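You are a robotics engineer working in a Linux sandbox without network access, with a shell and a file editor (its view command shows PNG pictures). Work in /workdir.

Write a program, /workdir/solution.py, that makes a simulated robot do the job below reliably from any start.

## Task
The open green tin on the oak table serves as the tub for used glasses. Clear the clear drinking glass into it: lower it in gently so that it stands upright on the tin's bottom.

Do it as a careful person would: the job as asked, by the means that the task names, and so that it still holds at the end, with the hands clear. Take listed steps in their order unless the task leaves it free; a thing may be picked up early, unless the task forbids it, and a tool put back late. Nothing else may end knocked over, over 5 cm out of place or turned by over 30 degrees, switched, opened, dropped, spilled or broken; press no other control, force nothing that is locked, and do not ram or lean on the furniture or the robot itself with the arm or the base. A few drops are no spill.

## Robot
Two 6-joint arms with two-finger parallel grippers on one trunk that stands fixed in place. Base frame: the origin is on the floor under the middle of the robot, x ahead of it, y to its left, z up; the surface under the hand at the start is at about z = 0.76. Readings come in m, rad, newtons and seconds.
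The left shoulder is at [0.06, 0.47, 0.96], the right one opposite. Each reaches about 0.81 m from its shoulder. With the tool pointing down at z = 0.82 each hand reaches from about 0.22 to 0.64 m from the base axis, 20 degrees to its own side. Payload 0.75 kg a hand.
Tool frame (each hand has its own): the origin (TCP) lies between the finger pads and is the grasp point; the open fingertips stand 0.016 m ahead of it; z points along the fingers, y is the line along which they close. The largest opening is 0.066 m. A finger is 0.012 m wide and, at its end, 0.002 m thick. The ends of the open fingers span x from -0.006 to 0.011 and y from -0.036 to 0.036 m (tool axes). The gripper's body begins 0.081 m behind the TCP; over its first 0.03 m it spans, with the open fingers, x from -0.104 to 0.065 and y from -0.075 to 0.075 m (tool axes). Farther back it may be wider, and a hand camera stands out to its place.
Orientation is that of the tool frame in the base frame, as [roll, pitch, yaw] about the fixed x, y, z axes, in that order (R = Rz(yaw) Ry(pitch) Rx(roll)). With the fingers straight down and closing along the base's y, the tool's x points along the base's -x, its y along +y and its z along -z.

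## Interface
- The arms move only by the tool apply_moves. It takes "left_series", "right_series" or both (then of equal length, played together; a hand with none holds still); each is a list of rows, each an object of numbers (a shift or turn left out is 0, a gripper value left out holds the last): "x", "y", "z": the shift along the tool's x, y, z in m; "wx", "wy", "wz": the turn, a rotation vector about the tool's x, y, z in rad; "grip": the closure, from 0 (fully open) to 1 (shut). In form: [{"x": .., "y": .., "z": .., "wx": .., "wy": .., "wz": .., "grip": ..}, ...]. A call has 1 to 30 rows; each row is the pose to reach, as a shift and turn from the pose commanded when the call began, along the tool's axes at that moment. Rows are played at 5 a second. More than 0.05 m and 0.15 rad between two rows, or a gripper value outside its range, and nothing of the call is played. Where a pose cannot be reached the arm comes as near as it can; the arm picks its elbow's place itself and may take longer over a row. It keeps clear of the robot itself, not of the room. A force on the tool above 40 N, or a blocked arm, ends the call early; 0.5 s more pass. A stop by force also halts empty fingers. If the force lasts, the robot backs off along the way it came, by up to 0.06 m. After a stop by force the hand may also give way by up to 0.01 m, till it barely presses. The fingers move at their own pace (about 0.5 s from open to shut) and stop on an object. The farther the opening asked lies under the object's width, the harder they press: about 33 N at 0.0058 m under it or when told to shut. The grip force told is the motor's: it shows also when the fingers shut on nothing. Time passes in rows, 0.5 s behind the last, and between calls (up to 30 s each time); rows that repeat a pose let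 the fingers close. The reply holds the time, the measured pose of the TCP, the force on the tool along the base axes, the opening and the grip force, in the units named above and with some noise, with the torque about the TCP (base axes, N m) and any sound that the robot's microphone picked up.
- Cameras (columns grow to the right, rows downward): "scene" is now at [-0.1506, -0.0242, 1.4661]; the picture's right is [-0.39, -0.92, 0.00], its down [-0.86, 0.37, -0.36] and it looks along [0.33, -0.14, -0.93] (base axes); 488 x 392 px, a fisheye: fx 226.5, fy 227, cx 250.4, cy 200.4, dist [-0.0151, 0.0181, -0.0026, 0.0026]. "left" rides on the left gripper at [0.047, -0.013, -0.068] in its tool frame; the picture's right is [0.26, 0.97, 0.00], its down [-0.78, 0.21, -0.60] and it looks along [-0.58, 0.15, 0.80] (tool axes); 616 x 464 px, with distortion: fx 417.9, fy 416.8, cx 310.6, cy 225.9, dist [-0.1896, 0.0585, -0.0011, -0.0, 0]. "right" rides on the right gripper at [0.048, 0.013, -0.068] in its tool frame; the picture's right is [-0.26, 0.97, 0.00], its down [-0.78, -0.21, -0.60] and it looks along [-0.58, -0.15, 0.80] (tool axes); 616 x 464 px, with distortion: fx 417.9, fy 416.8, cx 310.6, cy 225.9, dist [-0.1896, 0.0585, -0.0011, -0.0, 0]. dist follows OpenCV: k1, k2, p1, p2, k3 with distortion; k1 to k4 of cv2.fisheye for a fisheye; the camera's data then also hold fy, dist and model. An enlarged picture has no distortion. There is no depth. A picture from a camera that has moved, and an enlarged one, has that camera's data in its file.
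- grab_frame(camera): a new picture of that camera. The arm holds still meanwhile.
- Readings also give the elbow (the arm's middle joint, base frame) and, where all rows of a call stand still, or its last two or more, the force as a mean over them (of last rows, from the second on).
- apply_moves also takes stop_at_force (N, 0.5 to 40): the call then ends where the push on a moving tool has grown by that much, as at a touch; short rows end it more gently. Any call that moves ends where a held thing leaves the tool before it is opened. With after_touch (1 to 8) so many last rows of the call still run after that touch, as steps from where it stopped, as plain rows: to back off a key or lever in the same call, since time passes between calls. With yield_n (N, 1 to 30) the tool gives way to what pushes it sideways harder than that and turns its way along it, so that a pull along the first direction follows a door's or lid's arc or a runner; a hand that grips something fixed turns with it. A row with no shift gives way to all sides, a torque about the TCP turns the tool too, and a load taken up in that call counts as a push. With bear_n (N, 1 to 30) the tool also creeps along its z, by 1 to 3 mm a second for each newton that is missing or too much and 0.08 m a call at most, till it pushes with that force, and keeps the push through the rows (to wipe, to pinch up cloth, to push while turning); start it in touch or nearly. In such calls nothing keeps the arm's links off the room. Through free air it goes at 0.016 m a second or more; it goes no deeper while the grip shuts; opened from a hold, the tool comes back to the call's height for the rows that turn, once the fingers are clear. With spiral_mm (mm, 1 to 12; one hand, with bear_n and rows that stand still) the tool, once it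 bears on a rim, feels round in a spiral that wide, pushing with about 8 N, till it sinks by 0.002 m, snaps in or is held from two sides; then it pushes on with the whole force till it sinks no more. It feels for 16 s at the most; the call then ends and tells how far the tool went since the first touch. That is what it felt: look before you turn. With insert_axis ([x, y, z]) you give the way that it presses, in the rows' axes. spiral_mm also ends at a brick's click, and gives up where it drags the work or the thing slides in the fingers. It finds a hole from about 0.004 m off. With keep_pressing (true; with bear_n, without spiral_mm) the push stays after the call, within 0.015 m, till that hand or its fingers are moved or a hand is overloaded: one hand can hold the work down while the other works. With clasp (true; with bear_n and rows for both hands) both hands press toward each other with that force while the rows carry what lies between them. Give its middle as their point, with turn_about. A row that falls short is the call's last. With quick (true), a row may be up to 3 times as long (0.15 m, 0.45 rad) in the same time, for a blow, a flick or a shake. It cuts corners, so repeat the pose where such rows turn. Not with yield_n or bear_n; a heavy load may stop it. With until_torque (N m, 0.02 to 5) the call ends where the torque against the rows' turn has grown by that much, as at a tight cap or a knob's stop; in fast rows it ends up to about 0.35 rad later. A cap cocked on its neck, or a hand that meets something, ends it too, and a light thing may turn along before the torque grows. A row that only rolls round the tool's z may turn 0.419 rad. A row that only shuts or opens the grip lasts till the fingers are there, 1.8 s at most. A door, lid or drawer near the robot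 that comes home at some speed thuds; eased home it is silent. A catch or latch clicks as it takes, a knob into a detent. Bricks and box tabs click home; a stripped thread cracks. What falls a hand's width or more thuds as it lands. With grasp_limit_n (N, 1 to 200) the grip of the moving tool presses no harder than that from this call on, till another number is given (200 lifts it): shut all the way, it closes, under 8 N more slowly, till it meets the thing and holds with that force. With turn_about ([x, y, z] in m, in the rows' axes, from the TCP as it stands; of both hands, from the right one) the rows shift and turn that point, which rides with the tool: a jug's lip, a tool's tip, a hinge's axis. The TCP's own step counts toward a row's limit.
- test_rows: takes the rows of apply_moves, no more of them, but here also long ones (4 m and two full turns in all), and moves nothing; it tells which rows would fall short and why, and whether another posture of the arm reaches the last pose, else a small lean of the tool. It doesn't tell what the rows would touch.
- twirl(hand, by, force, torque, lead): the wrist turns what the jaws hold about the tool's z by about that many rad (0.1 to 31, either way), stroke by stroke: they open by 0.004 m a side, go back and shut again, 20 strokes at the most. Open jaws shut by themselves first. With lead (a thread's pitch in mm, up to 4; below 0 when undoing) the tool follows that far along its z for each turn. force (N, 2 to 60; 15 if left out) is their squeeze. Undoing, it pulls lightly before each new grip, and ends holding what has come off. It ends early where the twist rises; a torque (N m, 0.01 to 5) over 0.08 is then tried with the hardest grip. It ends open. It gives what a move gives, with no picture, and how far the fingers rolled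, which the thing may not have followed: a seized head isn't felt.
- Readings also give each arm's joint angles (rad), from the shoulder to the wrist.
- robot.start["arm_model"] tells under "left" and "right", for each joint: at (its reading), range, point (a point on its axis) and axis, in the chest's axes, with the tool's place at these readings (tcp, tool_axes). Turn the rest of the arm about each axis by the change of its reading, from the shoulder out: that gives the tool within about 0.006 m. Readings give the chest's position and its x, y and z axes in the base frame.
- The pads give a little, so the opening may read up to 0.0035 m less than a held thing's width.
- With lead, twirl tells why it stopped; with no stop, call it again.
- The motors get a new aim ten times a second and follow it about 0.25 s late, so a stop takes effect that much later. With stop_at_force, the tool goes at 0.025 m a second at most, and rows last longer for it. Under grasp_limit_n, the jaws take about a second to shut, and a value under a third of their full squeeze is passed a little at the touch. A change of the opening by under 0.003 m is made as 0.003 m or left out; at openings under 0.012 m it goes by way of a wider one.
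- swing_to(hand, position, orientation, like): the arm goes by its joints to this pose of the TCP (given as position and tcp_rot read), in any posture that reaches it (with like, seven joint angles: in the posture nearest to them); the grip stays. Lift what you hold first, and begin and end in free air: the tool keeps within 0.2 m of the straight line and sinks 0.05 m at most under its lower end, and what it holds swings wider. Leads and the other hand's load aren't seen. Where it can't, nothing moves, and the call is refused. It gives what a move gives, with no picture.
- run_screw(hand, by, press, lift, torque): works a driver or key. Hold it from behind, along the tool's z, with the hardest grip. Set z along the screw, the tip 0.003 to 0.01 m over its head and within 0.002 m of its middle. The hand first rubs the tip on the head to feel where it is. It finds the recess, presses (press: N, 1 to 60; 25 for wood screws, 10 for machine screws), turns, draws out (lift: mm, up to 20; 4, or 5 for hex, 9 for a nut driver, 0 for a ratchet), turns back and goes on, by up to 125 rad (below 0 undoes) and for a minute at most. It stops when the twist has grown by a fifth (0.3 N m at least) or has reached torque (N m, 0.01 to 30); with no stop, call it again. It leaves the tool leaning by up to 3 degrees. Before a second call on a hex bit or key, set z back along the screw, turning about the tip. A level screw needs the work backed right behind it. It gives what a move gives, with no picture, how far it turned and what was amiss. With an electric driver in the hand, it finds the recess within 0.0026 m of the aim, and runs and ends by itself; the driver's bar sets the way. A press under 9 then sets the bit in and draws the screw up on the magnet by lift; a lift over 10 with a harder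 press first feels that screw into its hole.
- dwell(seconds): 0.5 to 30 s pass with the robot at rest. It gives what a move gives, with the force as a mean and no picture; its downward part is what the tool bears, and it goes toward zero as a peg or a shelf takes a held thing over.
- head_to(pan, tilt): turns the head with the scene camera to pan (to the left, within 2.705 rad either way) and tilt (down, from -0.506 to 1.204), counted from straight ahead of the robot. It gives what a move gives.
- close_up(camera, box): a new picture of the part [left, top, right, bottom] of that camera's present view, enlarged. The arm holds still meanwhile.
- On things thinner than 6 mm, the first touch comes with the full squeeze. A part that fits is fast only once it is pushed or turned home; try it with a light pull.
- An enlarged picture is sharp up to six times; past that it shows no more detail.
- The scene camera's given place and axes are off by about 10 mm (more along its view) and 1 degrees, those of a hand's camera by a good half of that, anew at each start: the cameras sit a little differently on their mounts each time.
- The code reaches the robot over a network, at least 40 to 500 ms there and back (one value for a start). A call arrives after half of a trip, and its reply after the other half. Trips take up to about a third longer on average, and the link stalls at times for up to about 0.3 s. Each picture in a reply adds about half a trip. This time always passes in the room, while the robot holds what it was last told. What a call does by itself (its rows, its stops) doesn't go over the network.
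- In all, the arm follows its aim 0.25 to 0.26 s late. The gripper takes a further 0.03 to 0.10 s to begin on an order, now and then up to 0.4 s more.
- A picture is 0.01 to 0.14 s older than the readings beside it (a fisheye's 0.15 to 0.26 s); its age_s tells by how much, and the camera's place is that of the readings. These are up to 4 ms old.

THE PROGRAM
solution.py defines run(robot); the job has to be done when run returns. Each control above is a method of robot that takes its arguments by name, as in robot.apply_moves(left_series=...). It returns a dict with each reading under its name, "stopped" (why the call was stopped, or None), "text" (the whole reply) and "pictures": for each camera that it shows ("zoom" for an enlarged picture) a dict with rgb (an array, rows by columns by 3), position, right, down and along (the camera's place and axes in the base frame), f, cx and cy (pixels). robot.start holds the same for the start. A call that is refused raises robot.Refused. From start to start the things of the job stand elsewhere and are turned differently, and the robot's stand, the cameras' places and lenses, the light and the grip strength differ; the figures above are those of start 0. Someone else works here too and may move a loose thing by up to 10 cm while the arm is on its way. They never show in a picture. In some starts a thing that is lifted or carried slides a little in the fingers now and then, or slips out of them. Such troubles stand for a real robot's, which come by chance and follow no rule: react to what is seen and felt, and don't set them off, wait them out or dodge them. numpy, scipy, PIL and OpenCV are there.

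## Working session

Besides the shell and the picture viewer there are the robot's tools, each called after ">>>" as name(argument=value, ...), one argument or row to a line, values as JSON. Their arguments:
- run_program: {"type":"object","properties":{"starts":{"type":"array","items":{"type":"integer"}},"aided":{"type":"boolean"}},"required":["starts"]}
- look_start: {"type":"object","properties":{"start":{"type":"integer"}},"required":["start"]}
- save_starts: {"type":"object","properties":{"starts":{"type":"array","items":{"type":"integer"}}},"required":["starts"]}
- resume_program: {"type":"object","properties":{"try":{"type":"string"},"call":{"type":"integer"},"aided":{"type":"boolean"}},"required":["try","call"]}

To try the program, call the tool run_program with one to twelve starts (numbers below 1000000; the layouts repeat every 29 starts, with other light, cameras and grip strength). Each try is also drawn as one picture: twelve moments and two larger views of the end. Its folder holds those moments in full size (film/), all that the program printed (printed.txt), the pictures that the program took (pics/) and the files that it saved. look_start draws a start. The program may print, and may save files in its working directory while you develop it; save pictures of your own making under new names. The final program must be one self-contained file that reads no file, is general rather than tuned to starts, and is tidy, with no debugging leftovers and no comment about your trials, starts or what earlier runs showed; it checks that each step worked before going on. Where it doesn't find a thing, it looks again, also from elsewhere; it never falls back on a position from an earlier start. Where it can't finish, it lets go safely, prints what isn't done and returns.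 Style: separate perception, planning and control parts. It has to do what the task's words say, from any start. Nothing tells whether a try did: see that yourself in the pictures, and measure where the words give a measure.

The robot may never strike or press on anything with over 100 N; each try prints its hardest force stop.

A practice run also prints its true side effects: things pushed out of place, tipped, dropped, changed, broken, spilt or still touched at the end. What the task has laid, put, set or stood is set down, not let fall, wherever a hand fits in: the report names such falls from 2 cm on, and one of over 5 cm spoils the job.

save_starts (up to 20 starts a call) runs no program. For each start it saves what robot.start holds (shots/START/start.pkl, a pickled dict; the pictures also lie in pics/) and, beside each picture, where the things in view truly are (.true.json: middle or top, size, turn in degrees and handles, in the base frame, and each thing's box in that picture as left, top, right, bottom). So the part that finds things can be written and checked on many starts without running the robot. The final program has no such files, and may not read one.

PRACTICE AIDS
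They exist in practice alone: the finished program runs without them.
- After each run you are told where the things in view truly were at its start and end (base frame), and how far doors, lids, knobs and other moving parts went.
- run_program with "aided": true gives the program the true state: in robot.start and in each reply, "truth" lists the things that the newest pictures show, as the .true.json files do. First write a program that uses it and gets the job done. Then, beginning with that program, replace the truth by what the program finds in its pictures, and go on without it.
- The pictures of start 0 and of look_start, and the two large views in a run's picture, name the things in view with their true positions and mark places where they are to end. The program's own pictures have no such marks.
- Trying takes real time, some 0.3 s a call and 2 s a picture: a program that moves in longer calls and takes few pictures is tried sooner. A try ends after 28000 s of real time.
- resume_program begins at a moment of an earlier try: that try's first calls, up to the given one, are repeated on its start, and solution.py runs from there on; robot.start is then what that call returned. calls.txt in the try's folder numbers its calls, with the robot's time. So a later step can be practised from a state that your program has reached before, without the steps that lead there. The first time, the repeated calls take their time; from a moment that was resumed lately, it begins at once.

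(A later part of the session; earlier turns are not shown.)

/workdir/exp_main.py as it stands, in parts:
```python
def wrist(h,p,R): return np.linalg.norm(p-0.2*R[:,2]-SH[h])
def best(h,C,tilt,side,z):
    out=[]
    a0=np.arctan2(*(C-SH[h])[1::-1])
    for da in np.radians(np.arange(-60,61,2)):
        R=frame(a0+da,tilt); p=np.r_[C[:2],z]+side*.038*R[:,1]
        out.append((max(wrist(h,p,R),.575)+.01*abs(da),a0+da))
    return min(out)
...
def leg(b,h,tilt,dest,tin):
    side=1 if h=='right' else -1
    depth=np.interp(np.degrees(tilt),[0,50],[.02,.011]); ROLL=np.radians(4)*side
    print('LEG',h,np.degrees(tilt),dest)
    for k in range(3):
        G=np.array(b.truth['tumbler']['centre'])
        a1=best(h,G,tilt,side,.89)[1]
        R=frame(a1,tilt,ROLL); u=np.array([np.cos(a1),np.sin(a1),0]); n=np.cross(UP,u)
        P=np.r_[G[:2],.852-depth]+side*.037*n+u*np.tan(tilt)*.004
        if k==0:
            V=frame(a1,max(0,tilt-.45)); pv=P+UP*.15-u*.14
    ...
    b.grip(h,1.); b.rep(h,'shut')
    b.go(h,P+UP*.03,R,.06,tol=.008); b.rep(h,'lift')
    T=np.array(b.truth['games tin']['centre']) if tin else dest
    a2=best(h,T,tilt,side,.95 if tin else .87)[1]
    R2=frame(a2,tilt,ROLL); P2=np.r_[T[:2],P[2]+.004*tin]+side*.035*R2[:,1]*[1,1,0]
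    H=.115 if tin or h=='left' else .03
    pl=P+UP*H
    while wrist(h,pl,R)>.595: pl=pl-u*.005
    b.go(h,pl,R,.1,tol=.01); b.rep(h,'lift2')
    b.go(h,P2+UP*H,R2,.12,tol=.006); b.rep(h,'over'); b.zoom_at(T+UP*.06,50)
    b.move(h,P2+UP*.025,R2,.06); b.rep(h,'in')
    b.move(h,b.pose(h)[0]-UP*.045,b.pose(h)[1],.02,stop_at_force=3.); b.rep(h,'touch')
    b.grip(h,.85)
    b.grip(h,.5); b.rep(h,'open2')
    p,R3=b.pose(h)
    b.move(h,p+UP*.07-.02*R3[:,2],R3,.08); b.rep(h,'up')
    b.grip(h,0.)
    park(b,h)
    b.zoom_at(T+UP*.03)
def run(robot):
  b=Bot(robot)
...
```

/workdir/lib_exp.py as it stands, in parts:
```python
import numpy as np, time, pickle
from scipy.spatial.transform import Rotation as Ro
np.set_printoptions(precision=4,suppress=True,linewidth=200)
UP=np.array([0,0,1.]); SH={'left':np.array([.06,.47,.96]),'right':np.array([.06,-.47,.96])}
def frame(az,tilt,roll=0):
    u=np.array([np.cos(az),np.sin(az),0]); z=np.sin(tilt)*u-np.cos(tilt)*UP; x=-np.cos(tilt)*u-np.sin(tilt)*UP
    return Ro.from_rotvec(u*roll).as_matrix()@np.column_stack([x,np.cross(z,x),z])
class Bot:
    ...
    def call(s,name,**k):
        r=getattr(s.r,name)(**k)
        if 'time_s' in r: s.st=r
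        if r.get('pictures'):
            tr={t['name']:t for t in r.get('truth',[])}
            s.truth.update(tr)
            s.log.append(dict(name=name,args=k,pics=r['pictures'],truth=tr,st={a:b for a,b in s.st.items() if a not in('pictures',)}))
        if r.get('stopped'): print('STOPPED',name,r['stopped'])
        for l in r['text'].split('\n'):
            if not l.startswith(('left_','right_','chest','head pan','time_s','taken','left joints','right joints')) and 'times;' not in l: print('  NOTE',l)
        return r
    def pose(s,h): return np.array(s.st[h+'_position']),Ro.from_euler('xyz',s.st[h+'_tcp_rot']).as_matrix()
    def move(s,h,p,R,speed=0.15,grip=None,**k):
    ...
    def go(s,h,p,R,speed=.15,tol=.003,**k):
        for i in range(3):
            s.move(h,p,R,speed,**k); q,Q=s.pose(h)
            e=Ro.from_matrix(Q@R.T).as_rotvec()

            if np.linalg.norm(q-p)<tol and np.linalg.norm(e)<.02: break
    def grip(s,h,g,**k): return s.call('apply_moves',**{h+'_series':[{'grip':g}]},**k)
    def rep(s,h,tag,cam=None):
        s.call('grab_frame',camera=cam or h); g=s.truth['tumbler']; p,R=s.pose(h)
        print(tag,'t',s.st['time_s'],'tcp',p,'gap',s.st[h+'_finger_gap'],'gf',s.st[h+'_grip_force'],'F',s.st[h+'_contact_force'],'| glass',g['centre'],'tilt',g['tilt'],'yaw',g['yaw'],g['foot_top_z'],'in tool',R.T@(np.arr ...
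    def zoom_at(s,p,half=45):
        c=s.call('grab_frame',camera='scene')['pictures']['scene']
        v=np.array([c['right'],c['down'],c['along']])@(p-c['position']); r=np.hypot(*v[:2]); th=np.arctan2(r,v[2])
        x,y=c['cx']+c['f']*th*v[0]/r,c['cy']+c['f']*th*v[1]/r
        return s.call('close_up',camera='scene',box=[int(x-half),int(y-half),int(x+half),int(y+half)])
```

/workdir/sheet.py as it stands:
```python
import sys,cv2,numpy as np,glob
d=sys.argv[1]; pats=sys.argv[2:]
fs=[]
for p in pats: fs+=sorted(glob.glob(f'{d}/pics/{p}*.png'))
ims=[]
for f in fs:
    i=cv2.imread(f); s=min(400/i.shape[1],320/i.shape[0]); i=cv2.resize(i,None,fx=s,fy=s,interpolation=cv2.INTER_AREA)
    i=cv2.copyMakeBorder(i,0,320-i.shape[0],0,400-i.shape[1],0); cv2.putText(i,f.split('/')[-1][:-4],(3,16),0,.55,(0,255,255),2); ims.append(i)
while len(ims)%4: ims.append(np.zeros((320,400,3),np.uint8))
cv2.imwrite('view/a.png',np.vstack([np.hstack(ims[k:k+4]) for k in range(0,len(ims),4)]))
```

```bash
cd /workdir; grep -v 'stops so far' runs/005_start2/printed.txt | head -36 | cut -c1-260; python3 sheet.py runs/005_start2 01 02 03 04
```

```text
[(9, 'left'), (9, 'right')]
LEG right 50.0 [0.635 0.    0.8  ]
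view t 10.0 tcp [ 0.5635 -0.1839  0.9913] gap 0.066 gf 0.1 F [-21.9, -12.5, -6.6] | glass [0.705, -0.156, 0.806] tilt 0 yaw 67.0 [0.76, 0.852] in tool [-0.053  -0.0348  0.2261] seen
hover t 12.2 tcp [ 0.6555 -0.1343  0.9058] gap 0.066 gf 0.0 F [-20.8, -10.9, 1.6] | glass [0.705, -0.156, 0.806] tilt 0 yaw 67.0 [0.76, 0.852] in tool [ 0.0514 -0.0484  0.0889] seen
down t 17.4 tcp [ 0.6989 -0.1207  0.857 ] gap 0.0657 gf 0.1 F [20.5, 9.8, 19.4] | glass [0.705, -0.158, 0.807] tilt 2 yaw 67.0 [0.759, 0.855] in tool [ 0.0446 -0.0389  0.0207] seen
shut t 19.5 tcp [ 0.6923 -0.1165  0.8484] gap 0.009 gf 33.4 F [8.6, 5.7, 18.0] | glass [0.707, -0.162, 0.808] tilt 3 yaw 66.0 [0.759, 0.856] in tool [ 0.0326 -0.0502  0.0181] seen
lift t 23.3 tcp [ 0.6904 -0.125   0.8535] gap 0.0063 gf 32.9 F [8.6, 7.2, -3.4] | glass [0.708, -0.167, 0.81] tilt 8 yaw 68.0 [0.758, 0.863] in tool [ 0.0305 -0.0489  0.0254] seen
lift2 t 25.4 tcp [ 0.6932 -0.1242  0.8619] gap 0.0054 gf 33.1 F [22.1, 12.5, -9.4] | glass [0.715, -0.162, 0.817] tilt 15 yaw 72.0 [0.762, 0.872] in tool [ 0.0297 -0.0463  0.0298] seen
over t 29.6 tcp [0.6073 0.0243 0.8712] gap 0.0053 gf 33.2 F [-31.5, -22.7, -0.6] | glass [0.641, 0.0, 0.83] tilt 17 yaw 99.0 [0.774, 0.886] in tool [ 0.0278 -0.0444  0.0261] seen
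in t 30.8 tcp [0.608  0.0233 0.8639] gap 0.0053 gf 33.3 F [12.8, 10.7, 0.4] | glass [0.642, -0.002, 0.822] tilt 17 yaw 99.0 [0.766, 0.879] in tool [ 0.0288 -0.0452  0.0261] seen
STOPPED apply_moves stopped in row 2 (right hand): the force on the tool changed by as much as was asked; the commanded pose now lies on the row's line, as far along as the tool got
  NOTE stopped in row 2 (right hand): the force on the tool changed by as much as was asked; the commanded pose now lies on the row's line, as far along as the tool got
touch t 32.0 tcp [0.6079 0.0225 0.8612] gap 0.0053 gf 33.0 F [5.3, 3.2, -0.3] | glass [0.641, -0.002, 0.82] tilt 17 yaw 99.0 [0.764, 0.876] in tool [ 0.0282 -0.044   0.0258] seen
open2 t 34.4 tcp [0.608  0.0231 0.863 ] gap 0.0333 gf 0.0 F [-24.0, -16.4, 0.4] | glass [0.64, 0.01, 0.806] tilt 0 yaw 108.0 [0.76, 0.852] in tool [ 0.0357 -0.0371  0.0423] seen
up t 36.9 tcp [0.5985 0.011  0.9265] gap 0.0333 gf 0.1 F [27.8, 21.5, -3.4] | glass [0.64, 0.01, 0.806] tilt 0 yaw 108.0 [0.76, 0.852] in tool [ 0.0725 -0.0416  0.0962] seen
LEG left 50.0 [0.65 0.42 0.8 ]
view t 46.0 tcp [0.5263 0.0942 0.9872] gap 0.066 gf 0.2 F [-22.4, 17.3, -8.9] | glass [0.64, 0.01, 0.806] tilt 0 yaw 108.0 [0.76, 0.852] in tool [-0.054   0.0319  0.2212] seen
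hover t 48.3 tcp [0.5867 0.0123 0.9048] gap 0.066 gf 0.0 F [-21.6, 16.0, 2.2] | glass [0.64, 0.01, 0.806] tilt 0 yaw 108.0 [0.76, 0.852] in tool [0.0498 0.0464 0.0893] seen
down t 52.7 tcp [ 0.616  -0.0174  0.8404] gap 0.066 gf 0.0 F [24.8, -18.1, 1.5] | glass [0.639, 0.011, 0.807] tilt 1 yaw 108.0 [0.76, 0.854] in tool [0.0286 0.0377 0.0144] seen
shut t 55.0 tcp [ 0.6174 -0.0145  0.8443] gap 0.0086 gf 33.2 F [5.3, -1.9, 3.7] | glass [0.633, -0.003, 0.809] tilt 6 yaw 100.0 [0.759, 0.86] in tool [0.0252 0.0218 0.0226] seen
STOPPED apply_moves stopped in row 2 (left hand): the force on the tool passed its limit at 40 N (the readings are from after the stop); the commanded pose is now the measured one
  NOTE stopped in row 2 (left hand): the force on the tool passed its limit at 40 N (the readings are from after the stop); the commanded pose is now the measured one
lift t 59.0 tcp [ 0.6085 -0.0182  0.8499] gap 0.0068 gf 33.5 F [-0.4, -0.5, -1.5] | glass [0.628, -0.011, 0.812] tilt 8 yaw 93.0 [0.759, 0.865] in tool [0.022  0.0231 0.0292] seen
STOPPED apply_moves stopped in row 4 (left hand): the force on the tool passed its limit at 40 N (the readings are from after the stop); the commanded pose is now the measured one
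  NOTE stopped in row 4 (left hand): the force on the tool passed its limit at 40 N (the readings are from after the stop); the commanded pose is now the measured one
STOPPED apply_moves stopped in row 5 (left hand): the force on the tool passed its limit at 40 N (the readings are from after the stop); the commanded pose is now the measured one
  NOTE stopped in row 5 (left hand): the force on the tool passed its limit at 40 N (the readings are from after the stop); the commanded pose is now the measured one
STOPPED apply_moves stopped in row 5 (left hand): the force on the tool passed its limit at 40 N (the readings are from after the stop); the commanded pose is now the measured one
  NOTE stopped in row 5 (left hand): the force on the tool passed its limit at 40 N (the readings are from after the stop); the commanded pose is now the measured one
lift2 t 63.5 tcp [ 0.5992 -0.0121  0.848 ] gap 0.0068 gf 33.2 F [-2.7, 2.0, 0.5] | glass [0.618, -0.003, 0.809] tilt 5 yaw 93.0 [0.759, 0.859] in tool [0.0221 0.0243 0.0296] seen
over t 70.7 tcp [0.6456 0.3877 0.9524] gap 0.006 gf 32.6 F [7.1, -0.8, -12.4] | glass [0.655, 0.404, 0.92] tilt 14 yaw 132.0 [0.861, 0.978] in tool [0.0185 0.0193 0.0262] seen
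in t 73.9 tcp [0.6573 0.3783 0.9171] gap 0.0056 gf 32.9 F [-1.8, -1.5, 13.9] | glass [0.671, 0.396, 0.888] tilt 21 yaw 128.0 [0.825, 0.95] in tool [0.016  0.021  0.0255] seen
STOPPED apply_moves stopped in row 3 (left hand): the force on the tool changed by as much as was asked; the commanded pose now lies on the row's line, as far along as the tool got
  NOTE stopped in row 3 (left hand): the force on the tool changed by as much as was asked; the commanded pose now lies on the row's line, as far along as the tool got
touch t 75.2 tcp [0.6581 0.3775 0.9166] gap 0.0056 gf 33.3 F [-1.0, 0.4, 0.0] | glass [0.672, 0.396, 0.888] tilt 21 yaw 128.0 [0.825, 0.951] in tool [0.0157 0.0218 0.0251] seen
open2 t 77.4 tcp [0.6579 0.3775 0.9164] gap 0.0328 gf 0.7 F [3.0, -1.5, -1.3] | glass [0.655, 0.386, 0.878] tilt 30 yaw -170.0 [0.815, 0.941] in tool [0.0333 0.0107 0.0181] seen
```

View /workdir/view/a.png

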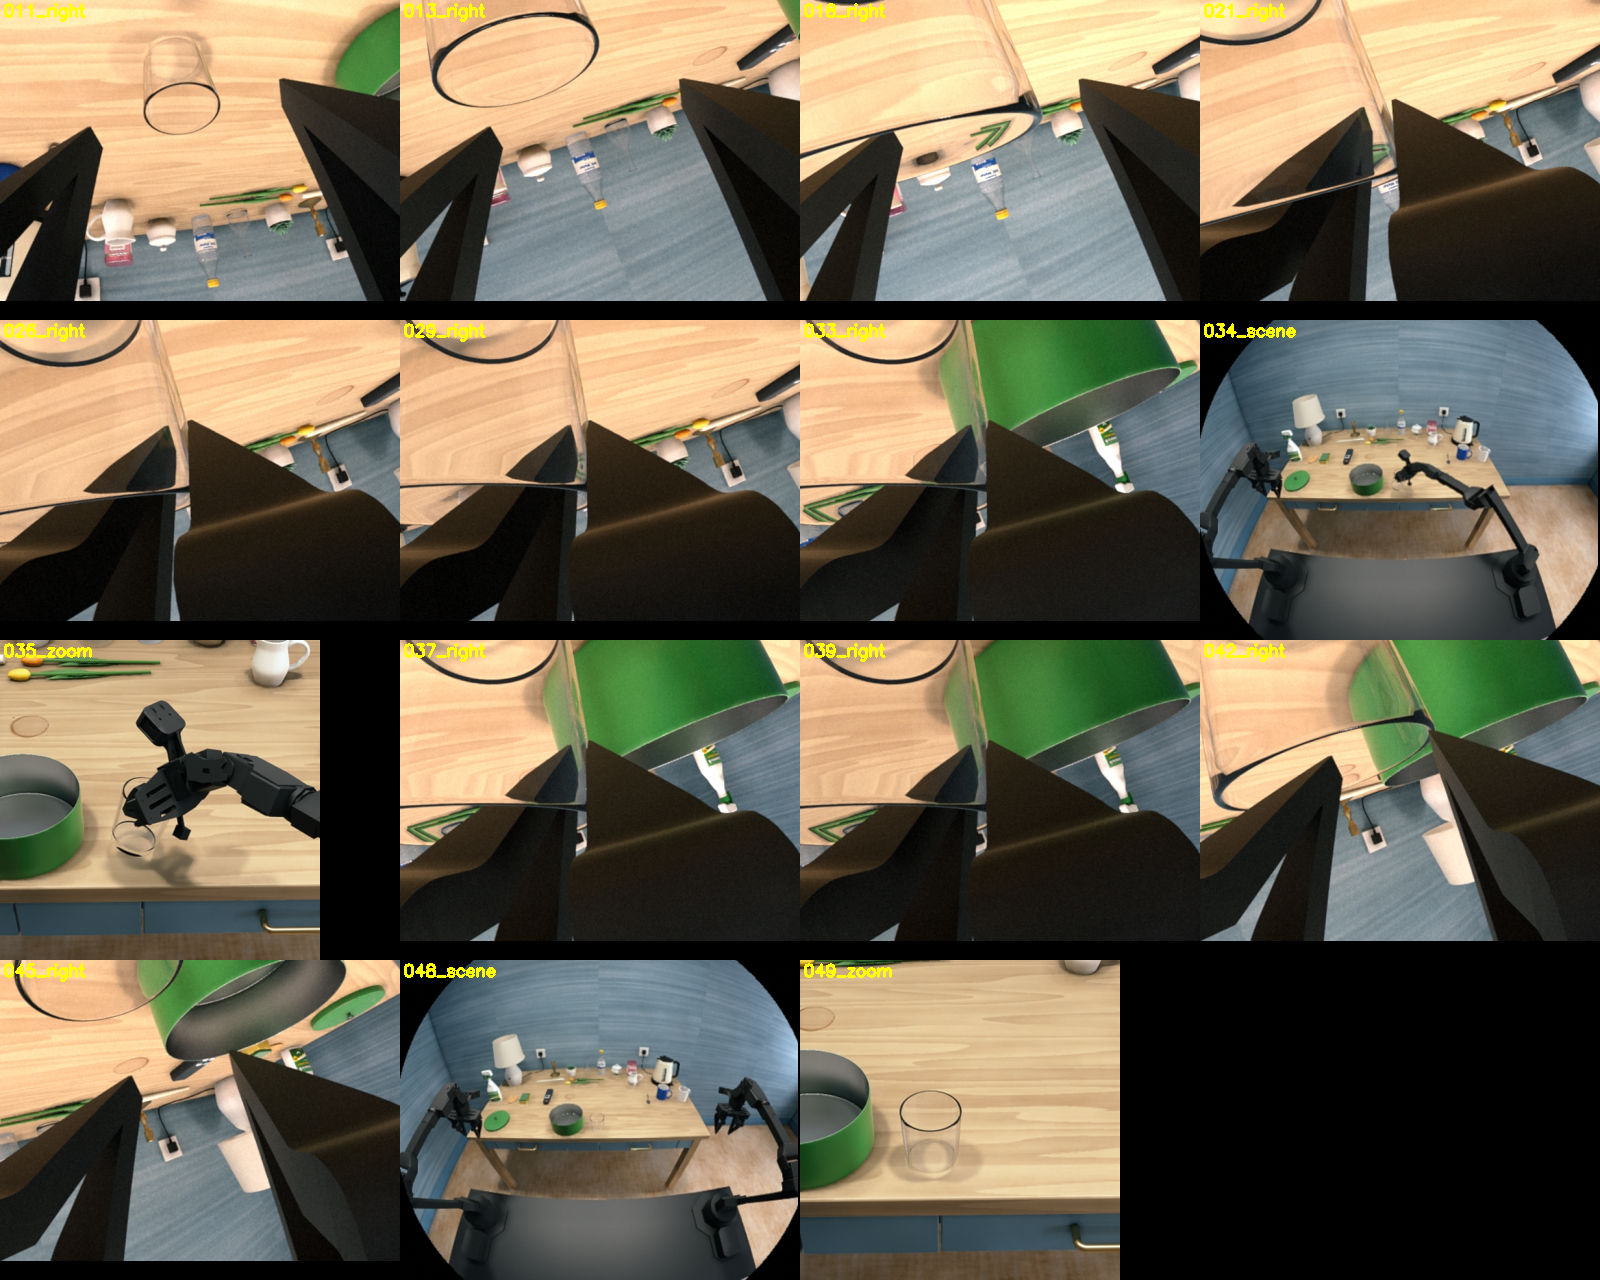

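```bash
cd /workdir
python3 - <<'E'
s=open('exp_main.py').read()
s=s.replace("ROLL=np.radians(4)*side","ROLL=-np.radians(5)*side").replace("<.597","<.586").replace(">.595",">.58").replace("max(wrist(h,p,R),.575)","max(wrist(h,p,R),.57)")
s=s.replace("R=frame(a0+da,tilt); p=np.r_[C[:2],z]+side*.038*R[:,1]","R=frame(a0+da,tilt,-np.radians(5)*side); p=np.r_[C[:2],z]+side*.038*R[:,1]*[1,1,0]")
s=s.replace("    b.move(h,b.pose(h)[0]-UP*.045,b.pose(h)[1],.02,stop_at_force=3.); b.rep(h,'touch')\n","""    zs=[]
    for i in range(14):
        p,Q=b.pose(h); b.move(h,p-UP*.005,Q,.02); dz=p[2]-b.pose(h)[0][2]; zs.append((round(dz*1000,1),b.st[h+'_contact_force'][2]))
        if len(zs)>1 and zs[-1][0]+zs[-2][0]<4: break
    print('steps',[(float(a),c) for a,c in zs]); b.rep(h,'touch')
""")
s=s.replace("b.rep(h,'lift2')","b.rep(h,'lift2')\n    if b.st[h+'_finger_gap']<.001: b.call('dwell',seconds=1.); b.rep(h,'LOST','scene'); b.zoom_at(np.array(b.truth['tumbler']['centre'])); return")
s=s.replace("b.rep(h,'over');","b.rep(h,'over')\n    if b.st[h+'_finger_gap']<.001: b.call('dwell',seconds=1.); b.rep(h,'LOST','scene'); b.zoom_at(np.array(b.truth['tumbler']['centre'])); return\n   ")
s=s.replace("b.grip(h,.5)","b.grip(h,.35)")
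s=s.replace("    b.zoom_at(T+UP*.03)\n","    b.zoom_at(T+UP*.03); print('END',b.truth['tumbler']['centre'],b.truth['tumbler']['tilt'],b.truth['games tin']['centre'])\n")
open('exp_main.py','w').write(s)
s=open('lib_exp.py').read()
s=s.replace("import numpy as np, time, pickle","import numpy as np, time, pickle\n_f=open('out.txt','w')\ndef print(*a): _f.write(' '.join(map(str,a))+'\\n'); _f.flush()")
s=s.replace("            s.move(h,p,R,speed,**k); q,Q=s.pose(h)","            s.move(h,p,R,speed,**k); q,Q=s.pose(h)\n            if s.st['stopped'] and 'force' not in s.st['stopped']: break")
s=s.replace("'right joints')","'right joints','stops so','stopped in')")
open('lib_exp.py','w').write(s)
E
cat lib_exp.py exp_main.py > solution.py
```

```text
(no output)
```

>>> run_program(
  starts=[1,3,6,7,9,12,16,24],
  aided=true,
)

```text
start 1: the program ran to its end; ended at 49 s after 47 calls; force stops 0; side effects: none; picture: runs/006_start1/film.png
truly, at the start (base frame, m): tumbler middle [0.369, -0.14, 0.806], turned 65.0 degrees; games tin middle [0.365, 0.073, 0.802], turned 56.0 degrees; remote power key middle [0.467, 0.272, 0.784], slid to -0.0 (shut 0.0, open 0.002); remote louder key middle [0.501, 0.27, 0.784], slid to -0.0 (shut 0.0, open 0.002); remote channel key middle [0.501, 0.29, 0.784], slid to -0.0 (shut 0.0, open 0.002); remote quieter key middle [0.525, 0.27, 0.784], slid to -0.0 (shut 0.0, open 0.002); remote mute key middle [0.525, 0.29, 0.784], slid to -0.0 (shut 0.0, open 0.002); television remote middle [0.536, 0.28, 0.772], turned 180.0 degrees
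truly, at the end (base frame, m): tumbler middle [0.371, 0.077, 0.81], turned 120.0 degrees; games tin middle [0.365, 0.073, 0.802], turned 55.0 degrees; lid middle [0.37, 0.55, 0.777], turned 90.0 degrees; mug middle [0.517, -0.56, 0.807], turned -120.0 degrees; teaspoon middle [0.507, -0.44, 0.767], turned 170.0 degrees; remote power key middle [0.467, 0.272, 0.784], slid to -0.0 (shut 0.0, open 0.002); remote channel key middle [0.501, 0.29, 0.784], slid to -0.0 (shut 0.0, open 0.002); remote louder key middle [0.501, 0.27, 0.784], slid to -0.0 (shut 0.0, open 0.002); remote mute key middle [0.525, 0.29, 0.784], slid to -0.0 (shut 0.0, open 0.002); remote quieter key middle [0.525, 0.27, 0.784], slid to -0.0 (shut 0.0, open 0.002); mug middle [0.517, -0.72, 0.807], turned -70.0 degrees
truly, parts that move: remote power key slides from 0 (shut) to 2 (open) mm: -0 at the start, -0 to -0 on the way, -0 at the end; remote louder key slides from 0 (shut) to 2 (open) mm: -0 at the start, -0 to -0 on the way, -0 at the end; remote channel key slides from 0 (shut) to 2 (open) mm: -0 at the start, -0 to -0 on the way, -0 at the end; remote quieter key slides from 0 (shut) to 2 (open) mm: -0 at the start, -0 to -0 on the way, -0 at the end; remote mute key slides from 0 (shut) to 2 (open) mm: -0 at the start, -0 to -0 on the way, -0 at the end

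start 3: the program ran to its end; ended at 55 s after 51 calls; force stops 0; side effects: none; picture: runs/006_start3/film.png
truly, at the start (base frame, m): tumbler middle [0.343, -0.101, 0.806], turned 2.0 degrees; games tin middle [0.408, 0.141, 0.802], turned 161.0 degrees; remote power key middle [0.6, 0.45, 0.784], slid to -0.0 (shut 0.0, open 0.002)
truly, at the end (base frame, m): tumbler middle [0.412, 0.152, 0.81], turned 84.0 degrees; games tin middle [0.408, 0.141, 0.802], turned 161.0 degrees; lid middle [0.42, 0.7, 0.777], turned 90.0 degrees
truly, parts that move: remote power key slides from 0 (shut) to 2 (open) mm: -0 at the start, -0 to -0 on the way, -0 at the end; right table drawer slides from 0 (shut) to 330 (open) mm: 0 at the start, 0 to 0 on the way, 0 at the end; remote louder key slides from 0 (shut) to 2 (open) mm: -0 at the start, -0 to -0 on the way, -0 at the end; left table drawer slides from 0 (shut) to 330 (open) mm: 0 at the start, 0 to 0 on the way, 0 at the end; remote quieter key slides from 0 (shut) to 2 (open) mm: -0 at the start, -0 to -0 on the way, -0 at the end

start 6: the program ran to its end; ended at 56 s after 46 calls; force stops 0; side effects: none; picture: runs/006_start6/film.png
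truly, at the start (base frame, m): tumbler middle [0.53, -0.152, 0.806], turned -177.0 degrees; games tin middle [0.355, 0.044, 0.802], turned -132.0 degrees
truly, at the end (base frame, m): tumbler middle [0.358, 0.06, 0.81], turned -93.0 degrees; games tin middle [0.355, 0.044, 0.802], turned -132.0 degrees; lid middle [0.37, 0.55, 0.777], turned 90.0 degrees
truly, parts that move: remote power key slides from 0 (shut) to 2 (open) mm: -0 at the start, -0 to -0 on the way, -0 at the end; remote louder key slides from 0 (shut) to 2 (open) mm: -0 at the start, -0 to -0 on the way, -0 at the end; remote quieter key slides from 0 (shut) to 2 (open) mm: -0 at the start, -0 to -0 on the way, -0 at the end; remote channel key slides from 0 (shut) to 2 (open) mm: -0 at the start, -0 to -0 on the way, -0 at the end; remote mute key slides from 0 (shut) to 2 (open) mm: -0 at the start, -0 to -0 on the way, -0 at the end; left table drawer slides from 0 (shut) to 330 (open) mm: 0 at the start, 0 to 0 on the way, 0 at the end

start 7: the program ran to its end; ended at 49 s after 50 calls; force stops 0; side effects: none; picture: runs/006_start7/film.png
truly, at the start (base frame, m): tumbler middle [0.412, -0.205, 0.806], turned 41.0 degrees; games tin middle [0.379, 0.091, 0.802], turned -117.0 degrees; remote power key middle [0.55, 0.12, 0.784], slid to -0.0 (shut 0.0, open 0.002); lid middle [0.37, 0.35, 0.777], turned 90.0 degrees; remote channel key middle [0.584, 0.138, 0.784], slid to -0.0 (shut 0.0, open 0.002); remote louder key middle [0.584, 0.118, 0.784], slid to -0.0 (shut 0.0, open 0.002); remote mute key middle [0.608, 0.138, 0.784], slid to -0.0 (shut 0.0, open 0.002); remote quieter key middle [0.608, 0.118, 0.784], slid to -0.0 (shut 0.0, open 0.002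); sponge middle [0.6, 0.2, 0.776]; television remote middle [0.619, 0.128, 0.772], turned 180.0 degrees; coaster middle [0.62, 0.32, 0.763], turned -90.0 degrees
truly, at the end (base frame, m): tumbler middle [0.383, 0.085, 0.81], turned 91.0 degrees; games tin middle [0.379, 0.091, 0.802], turned -117.0 degrees; lid middle [0.37, 0.35, 0.777], turned 90.0 degrees; surface cleaner spray middle [0.62, 0.47, 0.895], turned -90.0 degrees
truly, parts that move: remote power key slides from 0 (shut) to 2 (open) mm: -0 at the start, -0 to -0 on the way, -0 at the end; remote channel key slides from 0 (shut) to 2 (open) mm: -0 at the start, -0 to -0 on the way, -0 at the end; remote louder key slides from 0 (shut) to 2 (open) mm: -0 at the start, -0 to -0 on the way, -0 at the end; remote mute key slides from 0 (shut) to 2 (open) mm: -0 at the start, -0 to -0 on the way, -0 at the end; remote quieter key slides from 0 (shut) to 2 (open) mm: -0 at the start, -0 to -0 on the way, -0 at the end; left table drawer slides from 0 (shut) to 330 (open) mm: 0 at the start, 0 to 0 on the way, 0 at the end

start 9: the program ran to its end; ended at 49 s after 49 calls; force stops 0; side effects: none; picture: runs/006_start9/film.png
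truly, at the start (base frame, m): tumbler middle [0.439, -0.094, 0.806], turned 50.0 degrees; games tin middle [0.459, 0.149, 0.802], turned -103.0 degrees; remote power key middle [0.55, 0.42, 0.784], slid to -0.0 (shut 0.0, open 0.002); remote louder key middle [0.584, 0.418, 0.784], slid to -0.0 (shut 0.0, open 0.002); remote channel key middle [0.584, 0.438, 0.784], slid to -0.0 (shut 0.0, open 0.002); remote quieter key middle [0.608, 0.418, 0.784], slid to -0.0 (shut 0.0, open 0.002); remote mute key middle [0.608, 0.438, 0.784], slid to -0.0 (shut 0.0, open 0.002); television remote middle [0.619, 0.428, 0.772], turned 180.0 degrees; sponge middle [0.6, 0.5, 0.776]
truly, at the end (base frame, m): tumbler middle [0.461, 0.148, 0.81], turned 92.0 degrees; games tin middle [0.459, 0.149, 0.802], turned -103.0 degrees; lid middle [0.37, 0.65, 0.777], turned 90.0 degrees; mug middle [0.6, -0.572, 0.807], turned -70.0 degrees; mug middle [0.6, -0.412, 0.807], turned -120.0 degrees
truly, parts that move: remote power key slides from 0 (shut) to 2 (open) mm: -0 at the start, -0 to -0 on the way, -0 at the end; remote louder key slides from 0 (shut) to 2 (open) mm: -0 at the start, -0 to -0 on the way, -0 at the end; remote channel key slides from 0 (shut) to 2 (open) mm: -0 at the start, -0 to -0 on the way, -0 at the end; remote quieter key slides from 0 (shut) to 2 (open) mm: -0 at the start, -0 to -0 on the way, -0 at the end; remote mute key slides from 0 (shut) to 2 (open) mm: -0 at the start, -0 to -0 on the way, -0 at the end; right table drawer slides from 0 (shut) to 330 (open) mm: 0 at the start, 0 to 0 on the way, 0 at the end

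start 12: the program ran to its end; ended at 57 s after 47 calls; force stops 0; side effects: none; picture: runs/006_start12/film.png
truly, at the start (base frame, m): tumbler middle [0.275, -0.166, 0.806], turned -100.0 degrees; games tin middle [0.38, 0.084, 0.802], turned 139.0 degrees; remote power key middle [0.483, 0.272, 0.784], slid to -0.0 (shut 0.0, open 0.002); remote louder key middle [0.517, 0.27, 0.784], slid to -0.0 (shut 0.0, open 0.002); remote channel key middle [0.517, 0.29, 0.784], slid to -0.0 (shut 0.0, open 0.002); remote quieter key middle [0.541, 0.27, 0.784], slid to -0.0 (shut 0.0, open 0.002); remote mute key middle [0.541, 0.29, 0.784], slid to -0.0 (shut 0.0, open 0.002); television remote middle [0.552, 0.28, 0.772], turned 180.0 degrees; teaspoon middle [0.523, -0.44, 0.767], turned 170.0 degrees
truly, at the end (base frame, m): tumbler middle [0.366, 0.102, 0.81], turned -15.0 degrees; games tin middle [0.38, 0.084, 0.802], turned 138.0 degrees; lid middle [0.37, 0.55, 0.777], turned 90.0 degrees; teaspoon middle [0.523, -0.44, 0.767], turned 170.0 degrees; mug middle [0.533, -0.56, 0.807], turned -120.0 degrees; remote power key middle [0.483, 0.272, 0.784], slid to -0.0 (shut 0.0, open 0.002); remote channel key middle [0.517, 0.29, 0.784], slid to -0.0 (shut 0.0, open 0.002); remote louder key middle [0.517, 0.27, 0.784], slid to -0.0 (shut 0.0, open 0.002); remote mute key middle [0.541, 0.29, 0.784], slid to -0.0 (shut 0.0, open 0.002)
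truly, parts that move: remote power key slides from 0 (shut) to 2 (open) mm: -0 at the start, -0 to -0 on the way, -0 at the end; remote louder key slides from 0 (shut) to 2 (open) mm: -0 at the start, -0 to -0 on the way, -0 at the end; remote channel key slides from 0 (shut) to 2 (open) mm: -0 at the start, -0 to -0 on the way, -0 at the end; remote quieter key slides from 0 (shut) to 2 (open) mm: -0 at the start, -0 to -0 on the way, -0 at the end; remote mute key slides from 0 (shut) to 2 (open) mm: -0 at the start, -0 to -0 on the way, -0 at the end; right table drawer slides from 0 (shut) to 330 (open) mm: 0 at the start, 0 to 0 on the way, 0 at the end; spray trigger turns from 0 (shut) to 20 (open) degrees: -0 at the start, -0 to -0 on the way, -0 at the end; left table drawer slides from 0 (shut) to 330 (open) mm: 0 at the start, 0 to 0 on the way, 0 at the end

start 16: the program ran to its end; ended at 54 s after 51 calls; force stops 0; side effects: none; picture: runs/006_start16/film.png
truly, at the start (base frame, m): tumbler middle [0.455, -0.692, 0.806], turned -149.0 degrees; games tin middle [0.621, -0.446, 0.802], turned 47.0 degrees
truly, at the end (base frame, m): tumbler middle [0.625, -0.449, 0.81], turned -102.0 degrees; games tin middle [0.621, -0.446, 0.802], turned 47.0 degrees
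truly, parts that move: remote quieter key slides from 0 (shut) to 2 (open) mm: -0 at the start, -0 to -0 on the way, -0 at the end; remote mute key slides from 0 (shut) to 2 (open) mm: -0 at the start, -0 to -0 on the way, -0 at the end; left table drawer slides from 0 (shut) to 330 (open) mm: 0 at the start, 0 to 0 on the way, 0 at the end; right table drawer slides from 0 (shut) to 330 (open) mm: 0 at the start, 0 to 0 on the way, 0 at the end

start 24: the program ran to its end; ended at 48 s after 46 calls; force stops 0; side effects: none; picture: runs/006_start24/film.png
truly, at the start (base frame, m): tumbler middle [0.641, 0.344, 0.806], turned 49.0 degrees; games tin middle [0.542, 0.641, 0.802], turned -97.0 degrees
truly, at the end (base frame, m): tumbler middle [0.54, 0.643, 0.81], turned 122.0 degrees; games tin middle [0.542, 0.641, 0.802], turned -97.0 degrees
truly, parts that move: remote power key slides from 0 (shut) to 2 (open) mm: -0 at the start, -0 to -0 on the way, -0 at the end; remote louder key slides from 0 (shut) to 2 (open) mm: -0 at the start, -0 to -0 on the way, -0 at the end; right table drawer slides from 0 (shut) to 330 (open) mm: 0 at the start, 0 to 0 on the way, 0 at the end; left table drawer slides from 0 (shut) to 330 (open) mm: 0 at the start, 0 to 0 on the way, 0 at the end; remote quieter key slides from 0 (shut) to 2 (open) mm: -0 at the start, -0 to -0 on the way, -0 at the end; remote channel key slides from 0 (shut) to 2 (open) mm: -0 at the start, -0 to -0 on the way, -0 at the end; remote mute key slides from 0 (shut) to 2 (open) mm: -0 at the start, -0 to -0 on the way, -0 at the end
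```

```bash
cd /workdir; for d in runs/006_*; do echo "# $d"; grep -E '^(LEG|down|shut|lift2|over|touch|steps|STOP|LOST|  NOTE)' $d/out.txt | sed -E 's/ t [0-9.]+ tcp \[ *[-0-9.]+ +[-0-9.]+ +/ z[/; s/F \[[^]]*\] \| glass \[[^]]*\]//; s/yaw [-0-9.]+//; s/ seen//; s/ +/ /g' | cut -c1-170; done
```

```text
# runs/006_start1
LEG right 14.999999999999998 None
down z[0.8348] gap 0.0661 gf 0.0 tilt 0 [0.76, 0.852] in tool [ 0.0115 -0.0349 0.0299]
shut z[0.8347] gap 0.0028 gf 33.6 tilt 7 [0.758, 0.861] in tool [ 0.007 -0.0351 0.0271]
lift2 z[0.9479] gap 0.0028 gf 33.1 tilt 6 [0.871, 0.973] in tool [ 0.0061 -0.0349 0.0283]
over z[0.9556] gap 0.0028 gf 33.2 tilt 7 [0.875, 0.979] in tool [ 0.0065 -0.0366 0.0313]
steps [(3.6, 3.8), (4.7, 3.3), (4.2, 3.1), (5.1, 3.5), (5.9, 2.7), (0.9, 7.8), (0.1, 12.8)]
touch z[0.8403] gap 0.0028 gf 32.7 tilt 7 [0.762, 0.866] in tool [ 0.007 -0.0363 0.0293]
# runs/006_start12
LEG right 25.0 None
down z[0.8341] gap 0.066 gf 0.0 tilt 0 [0.76, 0.852] in tool [ 0.0147 -0.0352 0.0277]
shut z[0.8348] gap 0.0052 gf 32.7 tilt 11 [0.756, 0.868] in tool [ 0.0022 -0.0199 0.0262]
lift2 z[0.9506] gap 0.0049 gf 33.1 tilt 8 [0.875, 0.979] in tool [ 0.0005 -0.0247 0.0283]
over z[0.9604] gap 0.0049 gf 33.2 tilt 10 [0.88, 0.988] in tool [ 0.0016 -0.03 0.0317]
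steps [(4.4, 3.3), (4.5, 3.2), (5.8, 3.3), (5.5, 3.4), (4.3, 4.1), (0.2, 8.2), (0.4, 10.4)]
touch z[0.8407] gap 0.0042 gf 33.4 tilt 12 [0.761, 0.87] in tool [-0.0032 -0.0279 0.0322]
# runs/006_start16
LEG right 0.0 None
down z[0.8328] gap 0.066 gf 0.1 tilt 0 [0.76, 0.852] in tool [-0.0018 -0.0366 0.03 ]
shut z[0.8328] gap 0.0033 gf 33.2 tilt 3 [0.759, 0.857] in tool [ 0.0027 -0.0326 0.0278]
lift2 z[0.9437] gap 0.0033 gf 33.3 tilt 4 [0.869, 0.968] in tool [ 0.0033 -0.032 0.0277]
over z[0.9517] gap 0.0033 gf 33.3 tilt 2 [0.876, 0.971] in tool [ 0.0031 -0.0348 0.031 ]
steps [(6.2, 3.4), (3.4, 4.0), (6.1, 3.5), (5.1, 3.5), (4.6, 2.6), (0.2, 11.2), (0.2, 16.0)]
touch z[0.8383] gap 0.0033 gf 33.4 tilt 1 [0.763, 0.858] in tool [ 0.0036 -0.0357 0.0307]
# runs/006_start24
LEG left 0.0 None
down z[0.8323] gap 0.066 gf 0.1 tilt 0 [0.76, 0.852] in tool [0.002 0.0335 0.0293]
shut z[0.831 ] gap 0.0031 gf 22.8 tilt 3 [0.759, 0.856] in tool [0.0006 0.0353 0.0265]
lift2 z[0.946 ] gap 0.0031 gf 22.8 tilt 2 [0.875, 0.969] in tool [0.0013 0.0361 0.027 ]
over z[0.953 ] gap 0.0026 gf 22.9 tilt 2 [0.876, 0.972] in tool [0.0017 0.0349 0.0324]
steps [(5.5, 3.7), (5.2, 3.3), (5.3, 2.7), (6.9, 2.6), (0.9, 12.3), (0.2, 16.4)]
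touch z[0.8389] gap 0.0026 gf 22.3 tilt 3 [0.763, 0.86] in tool [0.0019 0.0351 0.0302]
# runs/006_start3
LEG left 14.999999999999998 None
down z[0.8308] gap 0.0661 gf 0.0 tilt 0 [0.76, 0.852] in tool [0.0087 0.0351 0.0264]
shut z[0.8286] gap 0.0035 gf 31.7 tilt 1 [0.76, 0.853] in tool [0.0187 0.0349 0.0215]
lift2 z[0.9511] gap 0.0035 gf 31.8 tilt 2 [0.88, 0.977] in tool [0.0176 0.0331 0.0212]
over z[0.9596] gap 0.0035 gf 31.3 tilt 1 [0.889, 0.982] in tool [0.0155 0.0406 0.0239]
steps [(5.4, 5.4), (5.0, 3.2), (4.6, 3.6), (5.4, 3.9), (5.7, 3.2), (4.4, 3.8), (4.9, 3.4), (1.2, 11.8), (-0.1, 15.8)]
touch z[0.8341] gap 0.0035 gf 31.9 tilt 1 [0.763, 0.858] in tool [0.0163 0.0443 0.0235]
# runs/006_start6
LEG right 5.0 None
down z[0.8331] gap 0.066 gf 0.1 tilt 0 [0.76, 0.852] in tool [ 0.0046 -0.0367 0.0301]
shut z[0.8333] gap 0.0027 gf 30.6 tilt 2 [0.759, 0.855] in tool [ 0.0032 -0.0272 0.0286]
lift2 z[0.9466] gap 0.0027 gf 31.2 tilt 2 [0.874, 0.969] in tool [ 0.0028 -0.0266 0.0279]
over z[0.9527] gap 0.0027 gf 30.6 tilt 5 [0.878, 0.979] in tool [-0.0079 -0.0351 0.0287]
steps [(5.4, 3.5), (4.7, 4.3), (5.8, 3.5), (4.9, 4.2), (4.4, 2.9), (2.7, 9.8), (0.1, 13.5)]
touch z[0.8395] gap 0.0024 gf 30.3 tilt 6 [0.762, 0.865] in tool [-0.0075 -0.0352 0.0313]
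# runs/006_start7
LEG right 25.0 None
down z[0.8341] gap 0.066 gf 0.1 tilt 0 [0.76, 0.852] in tool [ 0.0135 -0.0338 0.0282]
shut z[0.8342] gap 0.0041 gf 33.5 tilt 3 [0.759, 0.856] in tool [ 0.0184 -0.0447 0.0258]
lift2 z[0.9509] gap 0.0041 gf 32.7 tilt 2 [0.875, 0.971] in tool [ 0.0186 -0.0397 0.026 ]
over z[0.9541] gap 0.0041 gf 33.0 tilt 4 [0.881, 0.979] in tool [ 0.0177 -0.0366 0.0217]
steps [(4.9, 4.2), (5.0, 3.7), (5.8, 2.4), (4.0, 2.9), (6.1, 3.1), (4.9, 5.5), (-0.2, 9.4), (0.2, 10.3)]
touch z[0.836 ] gap 0.0041 gf 33.0 tilt 4 [0.763, 0.862] in tool [ 0.0183 -0.0384 0.022 ]
# runs/006_start9
LEG left 29.999999999999996 None
down z[0.8378] gap 0.066 gf 0.1 tilt 0 [0.76, 0.852] in tool [0.0211 0.0338 0.028 ]
shut z[0.8385] gap 0.0052 gf 33.4 tilt 0 [0.76, 0.853] in tool [0.0241 0.0341 0.0272]
lift2 z[0.9508] gap 0.005 gf 32.5 tilt 3 [0.87, 0.967] in tool [0.0219 0.0319 0.0287]
over z[0.9637] gap 0.0037 gf 32.7 tilt 9 [0.872, 0.98] in tool [0.0211 0.0336 0.0349]
steps [(5.2, 4.0), (5.3, 3.5), (5.2, 4.0), (4.5, 4.9), (0.2, 6.8), (1.2, 11.0)]
touch z[0.8503] gap 0.0037 gf 33.0 tilt 8 [0.761, 0.868] in tool [0.0216 0.0355 0.0333]
```

```bash
cd /workdir; cat > tips0.py <<'E'
import pickle,numpy as np,cv2
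from scipy.spatial.transform import Rotation as Ro
np.set_printoptions(precision=4,suppress=True,linewidth=200)
ims=[]
for i in range(0,12):
    s=pickle.load(open(f'shots/{i}/start.pkl','rb'))
    for h in ('right',):
        c=s['pictures'][h]; R=Ro.from_euler('xyz',s[h+'_tcp_rot']).as_matrix(); p=np.array(s[h+'_position'])
        if i<6: print(i,h,R.T@(c['position']-p),R.T@c['right'],R.T@c['along'],c['f'],c['cx'],c['cy'],c['dist'],c['rgb'].shape, s['pictures']['scene']['f'])
        im=c['rgb'][:,:,::-1]; ims.append(cv2.resize((255*(im/255.)**.5).astype(np.uint8),(400,301),interpolation=cv2.INTER_AREA))
cv2.imwrite('view/a.png',np.vstack([np.hstack(ims[k:k+4]) for k in range(0,12,4)]))
E
python3 tips0.py
```

```text
0 right [ 0.0481  0.0126 -0.0677] [-0.2581  0.9662  0.0005] [-0.5766 -0.1545  0.8023] 417.9 310.6 225.9 [-0.1896  0.0585 -0.0011 -0.      0.    ] (464, 616, 3) 226.5
1 right [ 0.0467  0.0122 -0.068 ] [-0.2539  0.9672  0.0008] [-0.5772 -0.1522  0.8022] 417.9 310.6 225.9 [-0.1896  0.0585 -0.0011 -0.      0.    ] (464, 616, 3) 226.5
2 right [ 0.0464  0.0124 -0.0677] [-0.2565  0.9666 -0.0012] [-0.5761 -0.1519  0.8032] 417.9 310.6 225.9 [-0.1896  0.0585 -0.0011 -0.      0.    ] (464, 616, 3) 226.5
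3 right [ 0.0469  0.0125 -0.0678] [-0.2559  0.9667  0.0001] [-0.5779 -0.1531  0.8016] 417.9 310.6 225.9 [-0.1896  0.0585 -0.0011 -0.      0.    ] (464, 616, 3) 226.5
4 right [ 0.0471  0.0125 -0.0676] [-0.2545  0.9671 -0.0007] [-0.5775 -0.1514  0.8023] 417.9 310.6 225.9 [-0.1896  0.0585 -0.0011 -0.      0.    ] (464, 616, 3) 226.5
5 right [ 0.0469  0.0123 -0.0676] [-0.2574  0.9663 -0.001 ] [-0.5761 -0.1525  0.803 ] 417.9 310.6 225.9 [-0.1896  0.0585 -0.0011 -0.      0.    ] (464, 616, 3) 226.5
```

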